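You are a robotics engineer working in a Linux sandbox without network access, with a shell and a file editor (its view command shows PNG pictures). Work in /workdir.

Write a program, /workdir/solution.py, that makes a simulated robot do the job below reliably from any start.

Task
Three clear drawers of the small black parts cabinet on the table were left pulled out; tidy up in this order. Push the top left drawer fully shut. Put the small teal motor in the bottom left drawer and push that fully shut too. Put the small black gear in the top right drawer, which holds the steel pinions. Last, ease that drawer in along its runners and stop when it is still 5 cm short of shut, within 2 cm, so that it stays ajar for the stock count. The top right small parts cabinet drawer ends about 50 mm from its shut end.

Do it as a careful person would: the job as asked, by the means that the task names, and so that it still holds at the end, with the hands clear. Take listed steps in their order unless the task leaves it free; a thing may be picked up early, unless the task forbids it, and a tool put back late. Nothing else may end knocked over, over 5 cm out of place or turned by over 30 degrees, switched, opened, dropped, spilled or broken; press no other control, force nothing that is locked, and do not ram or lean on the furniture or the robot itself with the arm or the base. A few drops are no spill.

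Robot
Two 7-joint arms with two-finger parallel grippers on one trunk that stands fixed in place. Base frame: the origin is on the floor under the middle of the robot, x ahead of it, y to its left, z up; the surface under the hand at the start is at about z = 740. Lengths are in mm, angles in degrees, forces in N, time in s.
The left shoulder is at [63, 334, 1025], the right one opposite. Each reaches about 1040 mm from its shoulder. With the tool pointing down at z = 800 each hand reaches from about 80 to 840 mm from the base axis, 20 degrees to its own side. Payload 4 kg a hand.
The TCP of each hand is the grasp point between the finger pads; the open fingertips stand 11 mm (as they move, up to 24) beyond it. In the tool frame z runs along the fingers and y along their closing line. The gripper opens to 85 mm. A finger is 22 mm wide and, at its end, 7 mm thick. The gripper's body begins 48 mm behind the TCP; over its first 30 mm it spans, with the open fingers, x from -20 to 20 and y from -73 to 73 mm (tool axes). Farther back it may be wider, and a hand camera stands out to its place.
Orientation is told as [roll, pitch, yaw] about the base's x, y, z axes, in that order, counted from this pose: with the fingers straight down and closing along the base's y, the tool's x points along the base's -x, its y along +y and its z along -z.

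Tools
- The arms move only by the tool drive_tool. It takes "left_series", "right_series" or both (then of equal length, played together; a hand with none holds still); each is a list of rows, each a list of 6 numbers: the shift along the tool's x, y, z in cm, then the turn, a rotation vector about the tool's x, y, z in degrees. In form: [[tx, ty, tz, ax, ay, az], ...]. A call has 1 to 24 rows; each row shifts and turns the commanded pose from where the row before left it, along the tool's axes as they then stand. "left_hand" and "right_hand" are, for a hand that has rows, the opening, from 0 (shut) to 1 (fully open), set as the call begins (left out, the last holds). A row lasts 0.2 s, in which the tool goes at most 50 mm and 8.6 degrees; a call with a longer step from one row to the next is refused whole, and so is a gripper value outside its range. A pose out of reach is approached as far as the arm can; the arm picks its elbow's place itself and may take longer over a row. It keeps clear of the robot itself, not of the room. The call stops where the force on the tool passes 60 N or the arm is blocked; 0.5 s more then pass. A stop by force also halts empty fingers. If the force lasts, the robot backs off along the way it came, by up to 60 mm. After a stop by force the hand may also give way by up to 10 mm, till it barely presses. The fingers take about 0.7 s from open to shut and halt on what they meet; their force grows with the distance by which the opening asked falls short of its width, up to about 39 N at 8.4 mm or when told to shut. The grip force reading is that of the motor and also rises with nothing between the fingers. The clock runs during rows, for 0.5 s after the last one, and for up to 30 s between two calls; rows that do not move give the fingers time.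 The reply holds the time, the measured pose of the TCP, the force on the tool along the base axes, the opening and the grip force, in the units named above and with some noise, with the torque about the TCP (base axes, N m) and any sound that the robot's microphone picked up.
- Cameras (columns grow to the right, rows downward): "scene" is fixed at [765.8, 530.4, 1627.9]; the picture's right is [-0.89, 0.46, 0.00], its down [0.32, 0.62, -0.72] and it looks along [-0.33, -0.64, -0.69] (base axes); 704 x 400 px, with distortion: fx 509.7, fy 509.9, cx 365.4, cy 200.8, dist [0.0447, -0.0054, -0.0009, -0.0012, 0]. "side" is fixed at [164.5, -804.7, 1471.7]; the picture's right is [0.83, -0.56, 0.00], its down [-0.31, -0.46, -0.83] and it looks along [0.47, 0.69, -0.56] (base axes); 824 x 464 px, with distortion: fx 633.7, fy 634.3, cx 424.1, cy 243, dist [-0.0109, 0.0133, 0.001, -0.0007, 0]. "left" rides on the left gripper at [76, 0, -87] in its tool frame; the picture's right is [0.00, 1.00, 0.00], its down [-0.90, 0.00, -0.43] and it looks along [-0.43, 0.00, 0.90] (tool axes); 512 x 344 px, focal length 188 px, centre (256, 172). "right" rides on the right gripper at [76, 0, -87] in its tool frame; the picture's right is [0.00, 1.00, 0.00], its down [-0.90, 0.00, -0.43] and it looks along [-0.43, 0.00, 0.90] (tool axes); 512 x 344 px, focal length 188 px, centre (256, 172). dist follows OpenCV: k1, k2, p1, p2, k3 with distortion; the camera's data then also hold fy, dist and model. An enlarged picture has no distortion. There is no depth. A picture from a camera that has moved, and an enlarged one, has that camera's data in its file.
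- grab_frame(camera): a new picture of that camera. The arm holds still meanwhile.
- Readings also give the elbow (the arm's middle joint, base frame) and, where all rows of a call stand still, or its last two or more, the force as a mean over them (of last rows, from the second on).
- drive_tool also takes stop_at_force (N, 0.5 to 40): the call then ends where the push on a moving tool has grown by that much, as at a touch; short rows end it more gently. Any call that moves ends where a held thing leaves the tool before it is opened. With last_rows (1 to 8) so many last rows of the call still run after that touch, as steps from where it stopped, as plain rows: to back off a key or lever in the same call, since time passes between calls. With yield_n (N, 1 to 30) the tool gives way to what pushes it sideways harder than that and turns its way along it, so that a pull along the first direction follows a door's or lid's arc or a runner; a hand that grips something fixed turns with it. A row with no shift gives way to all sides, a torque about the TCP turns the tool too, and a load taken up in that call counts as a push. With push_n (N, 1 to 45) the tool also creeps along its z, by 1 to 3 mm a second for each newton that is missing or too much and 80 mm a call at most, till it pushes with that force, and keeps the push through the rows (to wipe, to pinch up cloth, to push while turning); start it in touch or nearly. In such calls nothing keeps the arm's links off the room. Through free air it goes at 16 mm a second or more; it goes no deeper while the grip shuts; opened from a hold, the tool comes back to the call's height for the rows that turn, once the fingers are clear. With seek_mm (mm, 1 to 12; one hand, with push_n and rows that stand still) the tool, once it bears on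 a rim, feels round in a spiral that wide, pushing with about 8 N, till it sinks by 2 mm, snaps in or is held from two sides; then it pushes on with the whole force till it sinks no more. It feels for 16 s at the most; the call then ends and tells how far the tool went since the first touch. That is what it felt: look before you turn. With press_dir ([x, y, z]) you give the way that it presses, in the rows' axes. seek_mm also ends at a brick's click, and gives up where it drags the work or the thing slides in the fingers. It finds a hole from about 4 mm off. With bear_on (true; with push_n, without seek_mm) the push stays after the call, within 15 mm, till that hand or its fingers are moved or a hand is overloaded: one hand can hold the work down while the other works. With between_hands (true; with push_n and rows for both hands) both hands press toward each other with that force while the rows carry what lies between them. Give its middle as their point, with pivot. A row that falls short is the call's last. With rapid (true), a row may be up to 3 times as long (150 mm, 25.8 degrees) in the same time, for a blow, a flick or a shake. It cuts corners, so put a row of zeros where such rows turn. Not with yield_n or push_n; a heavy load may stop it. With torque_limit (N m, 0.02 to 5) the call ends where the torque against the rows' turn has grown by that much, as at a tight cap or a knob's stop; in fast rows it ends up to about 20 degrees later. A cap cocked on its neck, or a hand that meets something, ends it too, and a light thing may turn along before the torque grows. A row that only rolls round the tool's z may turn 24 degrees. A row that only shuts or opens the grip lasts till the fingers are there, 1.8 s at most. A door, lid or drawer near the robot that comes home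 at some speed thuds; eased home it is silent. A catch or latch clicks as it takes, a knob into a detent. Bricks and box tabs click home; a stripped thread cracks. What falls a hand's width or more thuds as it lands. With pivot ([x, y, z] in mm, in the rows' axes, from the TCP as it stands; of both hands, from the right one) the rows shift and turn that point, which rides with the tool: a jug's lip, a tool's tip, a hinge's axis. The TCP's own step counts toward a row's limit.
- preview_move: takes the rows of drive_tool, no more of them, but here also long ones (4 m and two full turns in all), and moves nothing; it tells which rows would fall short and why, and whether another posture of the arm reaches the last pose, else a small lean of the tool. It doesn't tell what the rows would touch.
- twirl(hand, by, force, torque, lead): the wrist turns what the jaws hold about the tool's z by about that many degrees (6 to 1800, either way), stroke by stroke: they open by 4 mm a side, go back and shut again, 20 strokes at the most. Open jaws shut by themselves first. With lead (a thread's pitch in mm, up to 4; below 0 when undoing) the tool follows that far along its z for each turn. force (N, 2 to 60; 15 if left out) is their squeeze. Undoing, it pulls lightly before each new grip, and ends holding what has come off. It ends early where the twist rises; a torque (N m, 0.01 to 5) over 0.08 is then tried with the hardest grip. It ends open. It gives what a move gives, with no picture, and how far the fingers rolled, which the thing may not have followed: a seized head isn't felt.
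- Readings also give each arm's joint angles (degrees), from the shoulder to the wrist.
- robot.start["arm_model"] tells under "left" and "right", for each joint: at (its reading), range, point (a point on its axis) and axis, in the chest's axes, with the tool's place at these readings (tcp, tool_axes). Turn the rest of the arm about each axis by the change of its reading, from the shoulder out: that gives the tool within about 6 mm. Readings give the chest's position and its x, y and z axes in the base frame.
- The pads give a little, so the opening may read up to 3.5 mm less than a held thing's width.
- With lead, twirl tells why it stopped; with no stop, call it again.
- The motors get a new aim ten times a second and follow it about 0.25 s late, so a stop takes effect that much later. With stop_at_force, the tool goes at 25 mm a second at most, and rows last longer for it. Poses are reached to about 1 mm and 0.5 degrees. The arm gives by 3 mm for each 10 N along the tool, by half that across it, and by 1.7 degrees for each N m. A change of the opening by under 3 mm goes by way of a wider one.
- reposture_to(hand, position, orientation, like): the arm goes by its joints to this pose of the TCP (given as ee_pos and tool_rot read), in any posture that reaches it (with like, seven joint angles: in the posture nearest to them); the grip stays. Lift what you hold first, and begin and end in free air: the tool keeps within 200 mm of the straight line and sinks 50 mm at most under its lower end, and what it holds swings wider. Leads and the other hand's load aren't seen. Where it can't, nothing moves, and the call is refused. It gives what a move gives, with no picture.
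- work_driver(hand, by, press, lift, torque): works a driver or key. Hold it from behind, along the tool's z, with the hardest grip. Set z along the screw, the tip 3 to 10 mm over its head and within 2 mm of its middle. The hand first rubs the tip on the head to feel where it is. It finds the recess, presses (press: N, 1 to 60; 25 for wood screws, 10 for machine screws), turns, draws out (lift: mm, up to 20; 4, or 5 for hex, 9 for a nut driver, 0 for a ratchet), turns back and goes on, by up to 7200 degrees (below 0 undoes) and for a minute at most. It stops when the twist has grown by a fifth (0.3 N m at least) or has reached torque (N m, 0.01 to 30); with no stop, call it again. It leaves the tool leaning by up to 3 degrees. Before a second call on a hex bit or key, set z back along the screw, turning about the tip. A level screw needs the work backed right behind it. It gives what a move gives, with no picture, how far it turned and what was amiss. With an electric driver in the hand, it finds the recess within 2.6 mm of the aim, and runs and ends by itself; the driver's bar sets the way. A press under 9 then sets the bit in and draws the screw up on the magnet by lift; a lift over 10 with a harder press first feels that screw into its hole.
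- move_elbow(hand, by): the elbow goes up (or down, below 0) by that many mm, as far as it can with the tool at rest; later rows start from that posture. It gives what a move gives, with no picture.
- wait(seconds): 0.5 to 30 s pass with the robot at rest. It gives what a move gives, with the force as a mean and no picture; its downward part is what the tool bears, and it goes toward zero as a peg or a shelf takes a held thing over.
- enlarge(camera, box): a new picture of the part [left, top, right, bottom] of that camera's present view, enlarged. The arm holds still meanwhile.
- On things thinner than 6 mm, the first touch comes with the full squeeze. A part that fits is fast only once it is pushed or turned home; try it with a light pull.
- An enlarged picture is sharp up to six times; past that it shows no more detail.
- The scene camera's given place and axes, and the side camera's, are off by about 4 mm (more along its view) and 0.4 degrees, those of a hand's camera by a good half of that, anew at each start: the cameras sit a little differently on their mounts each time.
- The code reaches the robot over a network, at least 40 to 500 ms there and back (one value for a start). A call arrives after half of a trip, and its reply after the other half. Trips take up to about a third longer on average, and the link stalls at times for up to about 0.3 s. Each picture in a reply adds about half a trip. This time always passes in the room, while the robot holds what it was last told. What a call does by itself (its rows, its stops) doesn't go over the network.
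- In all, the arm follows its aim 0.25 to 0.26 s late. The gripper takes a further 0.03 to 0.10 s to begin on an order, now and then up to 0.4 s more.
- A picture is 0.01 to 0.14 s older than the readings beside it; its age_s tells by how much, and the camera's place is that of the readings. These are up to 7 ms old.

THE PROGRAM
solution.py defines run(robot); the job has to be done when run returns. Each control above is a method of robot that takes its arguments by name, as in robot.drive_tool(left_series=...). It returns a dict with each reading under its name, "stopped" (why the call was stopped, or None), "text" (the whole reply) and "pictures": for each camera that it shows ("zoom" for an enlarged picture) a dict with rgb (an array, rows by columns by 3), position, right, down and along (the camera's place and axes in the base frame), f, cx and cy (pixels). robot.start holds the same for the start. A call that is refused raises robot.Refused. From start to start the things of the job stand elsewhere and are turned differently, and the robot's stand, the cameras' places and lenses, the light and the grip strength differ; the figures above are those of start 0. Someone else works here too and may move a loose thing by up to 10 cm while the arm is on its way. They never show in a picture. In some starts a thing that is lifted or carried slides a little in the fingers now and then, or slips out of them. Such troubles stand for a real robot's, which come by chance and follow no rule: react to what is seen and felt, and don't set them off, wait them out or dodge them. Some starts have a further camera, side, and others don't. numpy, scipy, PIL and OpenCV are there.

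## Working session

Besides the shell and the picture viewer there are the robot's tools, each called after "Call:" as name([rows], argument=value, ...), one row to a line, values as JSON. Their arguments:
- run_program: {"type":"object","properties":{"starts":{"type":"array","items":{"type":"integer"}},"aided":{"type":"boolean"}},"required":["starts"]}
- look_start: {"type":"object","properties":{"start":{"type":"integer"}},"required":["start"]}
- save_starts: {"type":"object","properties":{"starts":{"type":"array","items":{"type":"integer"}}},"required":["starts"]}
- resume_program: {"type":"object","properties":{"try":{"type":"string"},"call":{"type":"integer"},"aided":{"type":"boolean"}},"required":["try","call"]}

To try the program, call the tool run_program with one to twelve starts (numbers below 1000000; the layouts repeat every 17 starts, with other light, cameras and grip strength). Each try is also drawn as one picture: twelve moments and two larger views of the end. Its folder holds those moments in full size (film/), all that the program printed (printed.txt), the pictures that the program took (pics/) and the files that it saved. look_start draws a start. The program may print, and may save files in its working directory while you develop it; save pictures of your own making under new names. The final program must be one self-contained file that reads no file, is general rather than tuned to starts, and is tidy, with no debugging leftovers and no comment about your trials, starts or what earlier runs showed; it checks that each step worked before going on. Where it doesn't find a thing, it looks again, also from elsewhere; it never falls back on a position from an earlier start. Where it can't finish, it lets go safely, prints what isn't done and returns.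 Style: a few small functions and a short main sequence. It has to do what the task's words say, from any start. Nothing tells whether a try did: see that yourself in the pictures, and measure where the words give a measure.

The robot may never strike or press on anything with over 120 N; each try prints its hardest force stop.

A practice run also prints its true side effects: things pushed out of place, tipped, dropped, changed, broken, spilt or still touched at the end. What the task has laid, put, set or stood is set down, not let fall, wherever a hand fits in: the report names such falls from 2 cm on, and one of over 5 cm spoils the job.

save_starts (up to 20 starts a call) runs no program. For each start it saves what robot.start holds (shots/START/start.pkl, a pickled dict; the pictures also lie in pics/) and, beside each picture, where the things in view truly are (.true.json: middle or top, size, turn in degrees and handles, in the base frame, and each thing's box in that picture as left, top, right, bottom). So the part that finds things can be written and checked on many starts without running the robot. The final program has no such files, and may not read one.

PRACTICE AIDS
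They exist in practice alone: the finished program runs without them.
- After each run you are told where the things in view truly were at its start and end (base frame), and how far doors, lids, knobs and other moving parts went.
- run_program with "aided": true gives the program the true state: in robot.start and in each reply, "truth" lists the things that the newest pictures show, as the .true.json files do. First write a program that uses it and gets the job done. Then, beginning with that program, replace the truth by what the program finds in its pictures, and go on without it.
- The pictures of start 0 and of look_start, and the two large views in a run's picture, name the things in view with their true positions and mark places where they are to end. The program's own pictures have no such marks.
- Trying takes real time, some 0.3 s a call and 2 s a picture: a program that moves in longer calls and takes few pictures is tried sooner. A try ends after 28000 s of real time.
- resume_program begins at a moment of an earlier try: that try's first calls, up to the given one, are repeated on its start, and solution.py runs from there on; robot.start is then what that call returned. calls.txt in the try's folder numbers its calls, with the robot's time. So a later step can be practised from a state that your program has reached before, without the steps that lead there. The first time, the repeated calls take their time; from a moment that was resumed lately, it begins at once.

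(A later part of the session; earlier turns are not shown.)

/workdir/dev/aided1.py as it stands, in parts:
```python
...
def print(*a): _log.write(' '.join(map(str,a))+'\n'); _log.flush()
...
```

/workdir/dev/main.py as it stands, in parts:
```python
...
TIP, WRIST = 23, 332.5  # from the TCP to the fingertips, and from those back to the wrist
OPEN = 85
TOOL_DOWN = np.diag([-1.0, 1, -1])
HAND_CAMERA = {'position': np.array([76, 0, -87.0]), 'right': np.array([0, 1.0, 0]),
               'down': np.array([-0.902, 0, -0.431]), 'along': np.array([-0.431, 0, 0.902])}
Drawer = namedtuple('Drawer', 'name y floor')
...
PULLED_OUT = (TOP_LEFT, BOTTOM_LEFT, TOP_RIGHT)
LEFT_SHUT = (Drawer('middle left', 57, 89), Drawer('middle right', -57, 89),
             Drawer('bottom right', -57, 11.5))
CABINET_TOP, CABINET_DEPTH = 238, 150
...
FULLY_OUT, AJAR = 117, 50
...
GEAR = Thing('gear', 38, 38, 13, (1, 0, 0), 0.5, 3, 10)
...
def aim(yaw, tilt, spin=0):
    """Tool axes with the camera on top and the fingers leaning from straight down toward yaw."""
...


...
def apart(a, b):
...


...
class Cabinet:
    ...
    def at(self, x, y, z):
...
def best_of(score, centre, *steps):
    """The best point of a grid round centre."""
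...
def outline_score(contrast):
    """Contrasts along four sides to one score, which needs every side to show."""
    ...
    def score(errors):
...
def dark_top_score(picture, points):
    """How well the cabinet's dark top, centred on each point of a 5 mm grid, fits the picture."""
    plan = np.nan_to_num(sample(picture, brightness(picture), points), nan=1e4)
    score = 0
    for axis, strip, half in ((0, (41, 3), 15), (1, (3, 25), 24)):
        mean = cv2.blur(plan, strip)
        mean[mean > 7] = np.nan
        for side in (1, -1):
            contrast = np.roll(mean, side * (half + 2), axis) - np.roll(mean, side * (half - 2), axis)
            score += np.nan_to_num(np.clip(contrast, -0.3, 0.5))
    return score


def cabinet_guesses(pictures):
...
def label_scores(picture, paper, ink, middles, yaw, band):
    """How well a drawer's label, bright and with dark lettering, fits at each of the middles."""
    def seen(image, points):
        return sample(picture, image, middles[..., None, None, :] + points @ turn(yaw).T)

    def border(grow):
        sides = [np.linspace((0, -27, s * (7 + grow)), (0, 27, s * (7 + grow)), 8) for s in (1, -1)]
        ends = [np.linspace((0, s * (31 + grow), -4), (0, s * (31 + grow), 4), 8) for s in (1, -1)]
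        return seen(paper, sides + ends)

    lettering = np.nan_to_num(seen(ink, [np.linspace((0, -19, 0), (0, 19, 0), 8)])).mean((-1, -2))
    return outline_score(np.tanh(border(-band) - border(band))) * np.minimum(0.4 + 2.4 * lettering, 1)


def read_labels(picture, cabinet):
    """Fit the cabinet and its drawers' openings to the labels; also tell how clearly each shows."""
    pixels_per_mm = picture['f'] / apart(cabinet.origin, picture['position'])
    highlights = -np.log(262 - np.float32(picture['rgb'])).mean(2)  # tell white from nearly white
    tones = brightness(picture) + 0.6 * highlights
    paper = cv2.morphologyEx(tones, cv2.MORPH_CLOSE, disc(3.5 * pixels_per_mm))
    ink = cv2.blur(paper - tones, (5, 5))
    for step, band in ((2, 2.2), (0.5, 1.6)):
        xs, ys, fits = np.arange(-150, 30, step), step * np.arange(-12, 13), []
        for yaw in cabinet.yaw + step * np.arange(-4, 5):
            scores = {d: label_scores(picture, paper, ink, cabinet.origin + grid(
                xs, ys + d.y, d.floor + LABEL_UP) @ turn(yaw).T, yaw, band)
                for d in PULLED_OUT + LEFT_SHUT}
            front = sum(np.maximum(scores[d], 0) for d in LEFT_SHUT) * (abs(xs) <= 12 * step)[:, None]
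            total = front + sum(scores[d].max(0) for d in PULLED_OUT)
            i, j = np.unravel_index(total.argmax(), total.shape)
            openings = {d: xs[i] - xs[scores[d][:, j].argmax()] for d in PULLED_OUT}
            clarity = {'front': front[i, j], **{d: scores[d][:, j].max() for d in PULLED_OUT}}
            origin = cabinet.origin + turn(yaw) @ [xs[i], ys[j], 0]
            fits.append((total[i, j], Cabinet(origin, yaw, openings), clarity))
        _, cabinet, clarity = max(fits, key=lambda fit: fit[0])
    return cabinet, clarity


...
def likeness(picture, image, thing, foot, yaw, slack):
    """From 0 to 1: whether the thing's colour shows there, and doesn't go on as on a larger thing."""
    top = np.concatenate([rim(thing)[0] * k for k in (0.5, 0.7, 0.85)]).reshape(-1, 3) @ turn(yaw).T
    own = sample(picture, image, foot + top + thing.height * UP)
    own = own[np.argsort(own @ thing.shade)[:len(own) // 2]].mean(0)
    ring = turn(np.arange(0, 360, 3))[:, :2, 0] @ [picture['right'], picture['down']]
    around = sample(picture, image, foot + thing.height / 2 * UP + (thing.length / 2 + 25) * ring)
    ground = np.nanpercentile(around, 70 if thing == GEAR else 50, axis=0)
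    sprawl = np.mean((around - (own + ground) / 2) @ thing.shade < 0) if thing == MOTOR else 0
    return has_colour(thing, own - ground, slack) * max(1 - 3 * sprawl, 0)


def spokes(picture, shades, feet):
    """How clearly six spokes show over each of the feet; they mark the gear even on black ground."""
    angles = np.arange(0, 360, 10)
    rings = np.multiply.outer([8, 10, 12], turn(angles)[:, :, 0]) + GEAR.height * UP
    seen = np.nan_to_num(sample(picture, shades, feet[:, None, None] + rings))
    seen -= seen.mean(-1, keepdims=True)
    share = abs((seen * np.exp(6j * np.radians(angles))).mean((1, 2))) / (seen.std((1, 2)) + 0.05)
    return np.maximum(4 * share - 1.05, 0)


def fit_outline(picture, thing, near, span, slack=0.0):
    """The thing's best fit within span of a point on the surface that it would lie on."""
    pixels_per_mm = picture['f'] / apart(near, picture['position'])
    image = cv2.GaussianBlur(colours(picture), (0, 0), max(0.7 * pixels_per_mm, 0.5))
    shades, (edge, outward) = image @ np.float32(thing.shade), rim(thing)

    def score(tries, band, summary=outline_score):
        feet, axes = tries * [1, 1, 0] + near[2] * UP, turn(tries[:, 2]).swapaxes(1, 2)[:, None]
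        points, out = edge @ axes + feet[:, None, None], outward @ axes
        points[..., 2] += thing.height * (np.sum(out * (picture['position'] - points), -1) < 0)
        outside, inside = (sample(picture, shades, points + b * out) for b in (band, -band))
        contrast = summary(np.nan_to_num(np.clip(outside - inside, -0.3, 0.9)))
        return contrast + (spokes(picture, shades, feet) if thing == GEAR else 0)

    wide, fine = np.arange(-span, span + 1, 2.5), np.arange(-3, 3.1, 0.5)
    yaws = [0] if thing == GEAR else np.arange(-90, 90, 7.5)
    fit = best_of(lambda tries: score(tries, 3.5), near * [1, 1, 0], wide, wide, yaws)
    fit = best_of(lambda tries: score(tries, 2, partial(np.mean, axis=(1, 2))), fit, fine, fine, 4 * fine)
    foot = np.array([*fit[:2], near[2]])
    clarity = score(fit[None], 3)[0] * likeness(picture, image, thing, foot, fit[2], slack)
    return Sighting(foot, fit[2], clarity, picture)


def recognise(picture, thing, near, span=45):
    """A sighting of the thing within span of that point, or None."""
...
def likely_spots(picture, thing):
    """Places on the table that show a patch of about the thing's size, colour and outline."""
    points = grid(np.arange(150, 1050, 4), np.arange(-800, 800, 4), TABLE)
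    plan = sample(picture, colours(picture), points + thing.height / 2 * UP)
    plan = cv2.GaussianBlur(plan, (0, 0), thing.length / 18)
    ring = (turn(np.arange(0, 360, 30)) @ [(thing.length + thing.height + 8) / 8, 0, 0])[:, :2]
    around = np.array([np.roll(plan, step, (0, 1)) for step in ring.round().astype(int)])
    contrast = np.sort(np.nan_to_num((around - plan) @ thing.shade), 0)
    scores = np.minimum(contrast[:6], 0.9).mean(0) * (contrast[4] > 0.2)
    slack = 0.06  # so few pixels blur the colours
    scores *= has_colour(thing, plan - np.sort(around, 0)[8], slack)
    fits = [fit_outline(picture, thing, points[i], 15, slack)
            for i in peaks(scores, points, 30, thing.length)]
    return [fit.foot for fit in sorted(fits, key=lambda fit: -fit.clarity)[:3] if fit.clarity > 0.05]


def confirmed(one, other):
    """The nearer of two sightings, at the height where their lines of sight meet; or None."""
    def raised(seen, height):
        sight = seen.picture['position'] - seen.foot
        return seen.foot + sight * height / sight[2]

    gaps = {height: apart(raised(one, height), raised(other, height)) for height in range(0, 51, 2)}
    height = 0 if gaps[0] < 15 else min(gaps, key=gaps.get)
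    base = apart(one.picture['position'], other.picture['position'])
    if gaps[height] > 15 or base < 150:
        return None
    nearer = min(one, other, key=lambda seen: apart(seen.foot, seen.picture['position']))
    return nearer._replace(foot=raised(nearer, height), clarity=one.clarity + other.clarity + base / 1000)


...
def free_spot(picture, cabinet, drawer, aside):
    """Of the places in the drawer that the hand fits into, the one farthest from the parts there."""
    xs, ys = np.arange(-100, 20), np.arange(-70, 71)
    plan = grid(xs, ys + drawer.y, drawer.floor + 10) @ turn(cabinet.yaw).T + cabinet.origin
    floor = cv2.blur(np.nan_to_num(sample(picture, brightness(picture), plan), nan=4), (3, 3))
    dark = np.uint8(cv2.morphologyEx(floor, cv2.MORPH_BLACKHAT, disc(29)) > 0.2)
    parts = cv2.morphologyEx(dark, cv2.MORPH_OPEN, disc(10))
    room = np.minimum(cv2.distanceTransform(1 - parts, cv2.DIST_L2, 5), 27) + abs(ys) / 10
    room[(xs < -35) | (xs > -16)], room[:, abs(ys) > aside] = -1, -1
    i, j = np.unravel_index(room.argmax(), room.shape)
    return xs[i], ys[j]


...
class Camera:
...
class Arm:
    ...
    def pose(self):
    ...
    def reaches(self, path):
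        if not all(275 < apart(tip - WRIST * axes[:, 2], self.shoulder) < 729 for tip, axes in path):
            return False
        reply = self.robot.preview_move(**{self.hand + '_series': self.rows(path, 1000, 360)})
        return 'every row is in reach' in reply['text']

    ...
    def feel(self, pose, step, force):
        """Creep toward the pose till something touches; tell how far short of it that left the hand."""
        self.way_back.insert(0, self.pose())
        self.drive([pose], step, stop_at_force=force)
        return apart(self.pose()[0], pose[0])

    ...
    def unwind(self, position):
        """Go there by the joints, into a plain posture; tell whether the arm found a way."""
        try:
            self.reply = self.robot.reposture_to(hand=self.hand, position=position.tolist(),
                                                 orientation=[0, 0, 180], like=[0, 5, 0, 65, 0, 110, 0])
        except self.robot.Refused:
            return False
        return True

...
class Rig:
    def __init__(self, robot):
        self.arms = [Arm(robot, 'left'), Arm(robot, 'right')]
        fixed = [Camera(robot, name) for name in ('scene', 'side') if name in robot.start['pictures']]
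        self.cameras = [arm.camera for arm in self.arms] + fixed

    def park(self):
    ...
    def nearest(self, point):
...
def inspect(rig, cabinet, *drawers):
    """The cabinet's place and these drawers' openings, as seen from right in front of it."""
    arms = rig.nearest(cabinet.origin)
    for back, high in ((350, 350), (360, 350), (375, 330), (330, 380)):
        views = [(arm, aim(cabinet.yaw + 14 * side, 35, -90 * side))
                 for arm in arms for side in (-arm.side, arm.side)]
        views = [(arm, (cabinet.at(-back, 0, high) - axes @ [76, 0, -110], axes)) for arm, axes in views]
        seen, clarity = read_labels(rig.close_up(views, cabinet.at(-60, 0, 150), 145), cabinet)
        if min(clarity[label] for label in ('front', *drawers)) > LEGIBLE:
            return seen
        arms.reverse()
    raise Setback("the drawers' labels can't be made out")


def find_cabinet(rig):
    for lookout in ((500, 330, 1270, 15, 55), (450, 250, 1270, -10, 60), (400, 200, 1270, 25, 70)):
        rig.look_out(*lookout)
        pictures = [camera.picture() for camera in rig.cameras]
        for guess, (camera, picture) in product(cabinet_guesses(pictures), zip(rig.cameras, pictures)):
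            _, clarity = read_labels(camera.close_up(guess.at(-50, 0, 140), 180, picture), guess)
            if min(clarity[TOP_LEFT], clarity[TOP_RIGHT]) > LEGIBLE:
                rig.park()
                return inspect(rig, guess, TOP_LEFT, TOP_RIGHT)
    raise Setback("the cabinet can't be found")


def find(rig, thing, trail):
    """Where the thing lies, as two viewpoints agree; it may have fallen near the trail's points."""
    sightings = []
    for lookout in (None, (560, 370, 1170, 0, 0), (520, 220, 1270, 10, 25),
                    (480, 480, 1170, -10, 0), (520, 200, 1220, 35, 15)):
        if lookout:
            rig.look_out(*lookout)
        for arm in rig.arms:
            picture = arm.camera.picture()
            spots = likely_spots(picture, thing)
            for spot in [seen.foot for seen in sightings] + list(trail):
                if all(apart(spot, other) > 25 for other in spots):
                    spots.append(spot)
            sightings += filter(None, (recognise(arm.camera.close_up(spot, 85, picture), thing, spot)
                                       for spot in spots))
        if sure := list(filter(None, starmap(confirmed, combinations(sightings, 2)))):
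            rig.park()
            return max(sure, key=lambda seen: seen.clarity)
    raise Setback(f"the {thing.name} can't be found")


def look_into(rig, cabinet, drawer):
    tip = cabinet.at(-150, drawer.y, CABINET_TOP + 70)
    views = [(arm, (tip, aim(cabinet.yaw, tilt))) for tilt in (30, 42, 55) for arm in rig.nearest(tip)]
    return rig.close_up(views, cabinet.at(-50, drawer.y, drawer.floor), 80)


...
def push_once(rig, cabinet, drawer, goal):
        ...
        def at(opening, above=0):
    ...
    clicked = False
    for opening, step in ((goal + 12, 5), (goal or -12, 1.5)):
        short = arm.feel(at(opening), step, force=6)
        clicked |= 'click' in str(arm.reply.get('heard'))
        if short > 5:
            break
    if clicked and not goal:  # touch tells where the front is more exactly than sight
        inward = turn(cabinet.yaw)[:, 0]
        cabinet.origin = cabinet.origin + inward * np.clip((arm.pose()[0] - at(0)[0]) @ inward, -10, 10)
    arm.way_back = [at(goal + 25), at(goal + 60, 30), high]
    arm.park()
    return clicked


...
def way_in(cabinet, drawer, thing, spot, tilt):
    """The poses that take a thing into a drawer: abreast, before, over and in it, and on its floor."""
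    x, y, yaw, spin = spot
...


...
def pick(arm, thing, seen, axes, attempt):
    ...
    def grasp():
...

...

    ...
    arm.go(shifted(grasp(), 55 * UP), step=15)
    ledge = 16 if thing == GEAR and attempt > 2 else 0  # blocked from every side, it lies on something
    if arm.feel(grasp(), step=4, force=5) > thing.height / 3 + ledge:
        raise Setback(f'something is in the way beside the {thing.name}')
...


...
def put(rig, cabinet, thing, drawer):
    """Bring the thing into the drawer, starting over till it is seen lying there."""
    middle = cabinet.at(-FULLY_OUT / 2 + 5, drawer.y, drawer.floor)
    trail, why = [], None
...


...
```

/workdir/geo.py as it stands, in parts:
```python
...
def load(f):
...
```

```bash
cd /workdir; cat > /tmp/tidy.py <<'E'
s=open('dev/main.py').read()
def r(a,b):
    global s
    assert s.count(a)==1,(a,s.count(a)); s=s.replace(a,b)
r("""            contrast = np.roll(mean, side * (half + 2), axis) - np.roll(mean, side * (half - 2), axis)
            score += np.nan_to_num(np.clip(contrast, -0.3, 0.5))
""","""            outside, inside = (np.roll(mean, side * (half + grow), axis) for grow in (2, -2))
            score += np.nan_to_num(np.clip(outside - inside, -0.3, 0.5))
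""")
r("""    return outline_score(np.tanh(border(-band) - border(band))) * np.minimum(0.4 + 2.4 * lettering, 1)
""","""    outline = outline_score(np.tanh(border(-band) - border(band)))
    return outline * np.minimum(0.4 + 2.4 * lettering, 1)
""")
r("""            front = sum(np.maximum(scores[d], 0) for d in LEFT_SHUT) * (abs(xs) <= 12 * step)[:, None]
""","""            front = sum(np.maximum(scores[d], 0) for d in LEFT_SHUT)
            front[abs(xs) > 12 * step] = 0
""")
r('''"""From 0 to 1: whether the thing's colour shows there, and doesn't go on as on a larger thing."""''',
  '''"""From 0 to 1: whether the thing's colour shows there, and doesn't spread far beyond it."""''')
r('''"""How clearly six spokes show over each of the feet; they mark the gear even on black ground."""''',
  '''"""How clearly six spokes show over each of the feet; they mark the gear even on black."""''')
r("""    fit = best_of(lambda tries: score(tries, 3.5), near * [1, 1, 0], wide, wide, yaws)
    fit = best_of(lambda tries: score(tries, 2, partial(np.mean, axis=(1, 2))), fit, fine, fine, 4 * fine)
""","""    average = partial(np.mean, axis=(1, 2))
    fit = best_of(partial(score, band=3.5), near * [1, 1, 0], wide, wide, yaws)
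    fit = best_of(partial(score, band=2, summary=average), fit, fine, fine, 4 * fine)
""")
r("""    return [fit.foot for fit in sorted(fits, key=lambda fit: -fit.clarity)[:3] if fit.clarity > 0.05]
""","""    fits.sort(key=lambda fit: -fit.clarity)
    return [fit.foot for fit in fits[:3] if fit.clarity > 0.05]
""")
r("""    return nearer._replace(foot=raised(nearer, height), clarity=one.clarity + other.clarity + base / 1000)
""","""    clarity = one.clarity + other.clarity + base / 1000
    return nearer._replace(foot=raised(nearer, height), clarity=clarity)
""")
r('''"""Of the places in the drawer that the hand fits into, the one farthest from the parts there."""''',
  '''"""Of the places in the drawer that the hand fits into, the farthest from the parts there."""''')
r("""        if not all(275 < apart(tip - WRIST * axes[:, 2], self.shoulder) < 729 for tip, axes in path):
""","""        wrists = [tip - WRIST * axes[:, 2] for tip, axes in path]
        if not all(275 < apart(wrist, self.shoulder) < 729 for wrist in wrists):
""")
r('''"""Creep toward the pose till something touches; tell how far short of it that left the hand."""''',
  '''"""Creep toward the pose till something touches; tell how far short of it the hand is."""''')
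r("""            self.reply = self.robot.reposture_to(hand=self.hand, position=position.tolist(),
                                                 orientation=[0, 0, 180], like=[0, 5, 0, 65, 0, 110, 0])
""","""            self.reply = self.robot.reposture_to(hand=self.hand, position=position.tolist(),
                                                 orientation=[0, 0, 180], like=PLAIN_POSTURE)
""")
r("""OPEN = 85
""","""OPEN = 85
PLAIN_POSTURE = [0, 5, 0, 65, 0, 110, 0]
""")
r("""        fixed = [Camera(robot, name) for name in ('scene', 'side') if name in robot.start['pictures']]
        self.cameras = [arm.camera for arm in self.arms] + fixed
""","""        fixed = [name for name in ('scene', 'side') if name in robot.start['pictures']]
        self.cameras = [arm.camera for arm in self.arms] + [Camera(robot, name) for name in fixed]
""")
r("""        views = [(arm, aim(cabinet.yaw + 14 * side, 35, -90 * side))
                 for arm in arms for side in (-arm.side, arm.side)]
        views = [(arm, (cabinet.at(-back, 0, high) - axes @ [76, 0, -110], axes)) for arm, axes in views]
""","""        lens = cabinet.at(-back, 0, high)
        aims = [(arm, aim(cabinet.yaw + 14 * side, 35, -90 * side))
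                for arm in arms for side in (-arm.side, arm.side)]
        views = [(arm, (lens - axes @ [76, 0, -110], axes)) for arm, axes in aims]
""")
r("""        pictures = [camera.picture() for camera in rig.cameras]
        for guess, (camera, picture) in product(cabinet_guesses(pictures), zip(rig.cameras, pictures)):
            _, clarity = read_labels(camera.close_up(guess.at(-50, 0, 140), 180, picture), guess)
""","""        pictures = {camera: camera.picture() for camera in rig.cameras}
        for guess, camera in product(cabinet_guesses(pictures.values()), rig.cameras):
            close_up = camera.close_up(guess.at(-50, 0, 140), 180, pictures[camera])
            _, clarity = read_labels(close_up, guess)
""")
r("""            sightings += filter(None, (recognise(arm.camera.close_up(spot, 85, picture), thing, spot)
                                       for spot in spots))
""","""            looks = [recognise(arm.camera.close_up(s, 85, picture), thing, s) for s in spots]
            sightings += filter(None, looks)
""")
r("""    views = [(arm, (tip, aim(cabinet.yaw, tilt))) for tilt in (30, 42, 55) for arm in rig.nearest(tip)]
""","""    views = [(arm, (tip, aim(cabinet.yaw, tilt)))
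             for tilt in (30, 42, 55) for arm in rig.nearest(tip)]
""")
r("""        cabinet.origin = cabinet.origin + inward * np.clip((arm.pose()[0] - at(0)[0]) @ inward, -10, 10)
""","""        deeper = (arm.pose()[0] - at(0)[0]) @ inward
        cabinet.origin = cabinet.origin + inward * np.clip(deeper, -10, 10)
""")
r('''"""The poses that take a thing into a drawer: abreast, before, over and in it, and on its floor."""''',
  '''"""The poses that take a thing into a drawer: abreast, before, over, in it, on its floor."""''')
r("""    ledge = 16 if thing == GEAR and attempt > 2 else 0  # blocked from every side, it lies on something
""","""    ledge = 16 if thing == GEAR and attempt > 2 else 0  # always blocked: it lies on something
""")
r("cabinet.at(-FULLY_OUT / 2 + 5, drawer.y, drawer.floor)","cabinet.at(-53.5, drawer.y, drawer.floor)")
r("LEFT_SHUT = (Drawer('middle left', 57, 89), Drawer('middle right', -57, 89),\n             Drawer('bottom right', -57, 11.5))",
  "STAY_SHUT = (Drawer('middle left', 57, 89), Drawer('middle right', -57, 89),\n             Drawer('bottom right', -57, 11.5))")
s=s.replace('LEFT_SHUT','STAY_SHUT')
open('dev/main.py','w').write(s)
E
python3 /tmp/tidy.py; awk 'length>100 {print NR": "$0}' dev/main.py; wc -l dev/main.py
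cat > /tmp/eq.py <<'E'
import sys,pickle,glob,numpy as np,warnings,ast,builtins
warnings.simplefilter('ignore')
sys.path.insert(0,'/workdir/dev'); import main as A, main_v8 as B
for n in (153,199,229):
    s=pickle.load(open(f'/workdir/shots/{n}/start.pkl','rb'))
    P=[{**{k:(np.asarray(v) if k!='model' else v) for k,v in p.items()},'cast':np.zeros(3,np.float32)} for p in s['pictures'].values()]
    ga,gb=A.cabinet_guesses(dict(enumerate(P)).values()),B.cabinet_guesses(P)
    print(n,all((a.origin==b.origin).all() and a.yaw==b.yaw for a,b in zip(ga,gb)),end=' ')
    a,ca=A.read_labels(P[0],ga[0]); b,cb=B.read_labels(P[0],gb[0]); print(np.allclose(a.origin,b.origin),list(ca.values())==list(cb.values()),end=' ')
    for ta,tb in ((A.MOTOR,B.MOTOR),(A.GEAR,B.GEAR)):
        print(np.allclose(A.likely_spots(P[0],ta),B.likely_spots(P[0],tb)),end=' ')
    print()
t=ast.parse(open('/workdir/dev/main.py').read())
loads={n.id for n in ast.walk(t) if isinstance(n,ast.Name) and isinstance(n.ctx,ast.Load)}|{n.attr for n in ast.walk(t) if isinstance(n,ast.Attribute)}
stores={n.id for n in ast.walk(t) if isinstance(n,ast.Name) and isinstance(n.ctx,ast.Store)}|{n.name for n in ast.walk(t) if isinstance(n,(ast.FunctionDef,ast.ClassDef))}|{a.asname or a.name for n in ast.walk(t) if isinstance(n,(ast.Import,ast.ImportFrom)) for a in n.names}
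print('unused',stores-loads)
E
python3 /tmp/eq.py; cp dev/main.py dev/main_v9.py; cp dev/main.py solution.py; cat retries.py | head -30
```

```text
766 dev/main.py
153 True True True True True 
199 True True True True True 
229 True True True True True 
unused {'_', '__init__', 'run'}
import sys,glob,re
for d in sorted(glob.glob(f'runs/{sys.argv[1]}_start*')):
    C=[l.split() for l in open(d+'/calls.txt') if l[0].isdigit()]
    s=''.join({'drive_tool':'d','grab_frame':'g','enlarge':'e','preview_move':'p','reposture_to':'R'}[c[3]] for c in C)
    out=[]
    for m in re.finditer(r'p(d{3,}ged{2,}ge|d{3,}ge(?=d{1,4}R))(d+)R',s):
        T=[round(float(C[i][1])-float(C[i-1][1]),1) for i in range(m.start(2),m.end(2))]
        out.append(f'#{m.start()+1} looks={m.group(1).count("g")} then {len(T)} {T if len(T)<9 else ""}')
    print(d[-9:],len(C),' | '.join(out))
```

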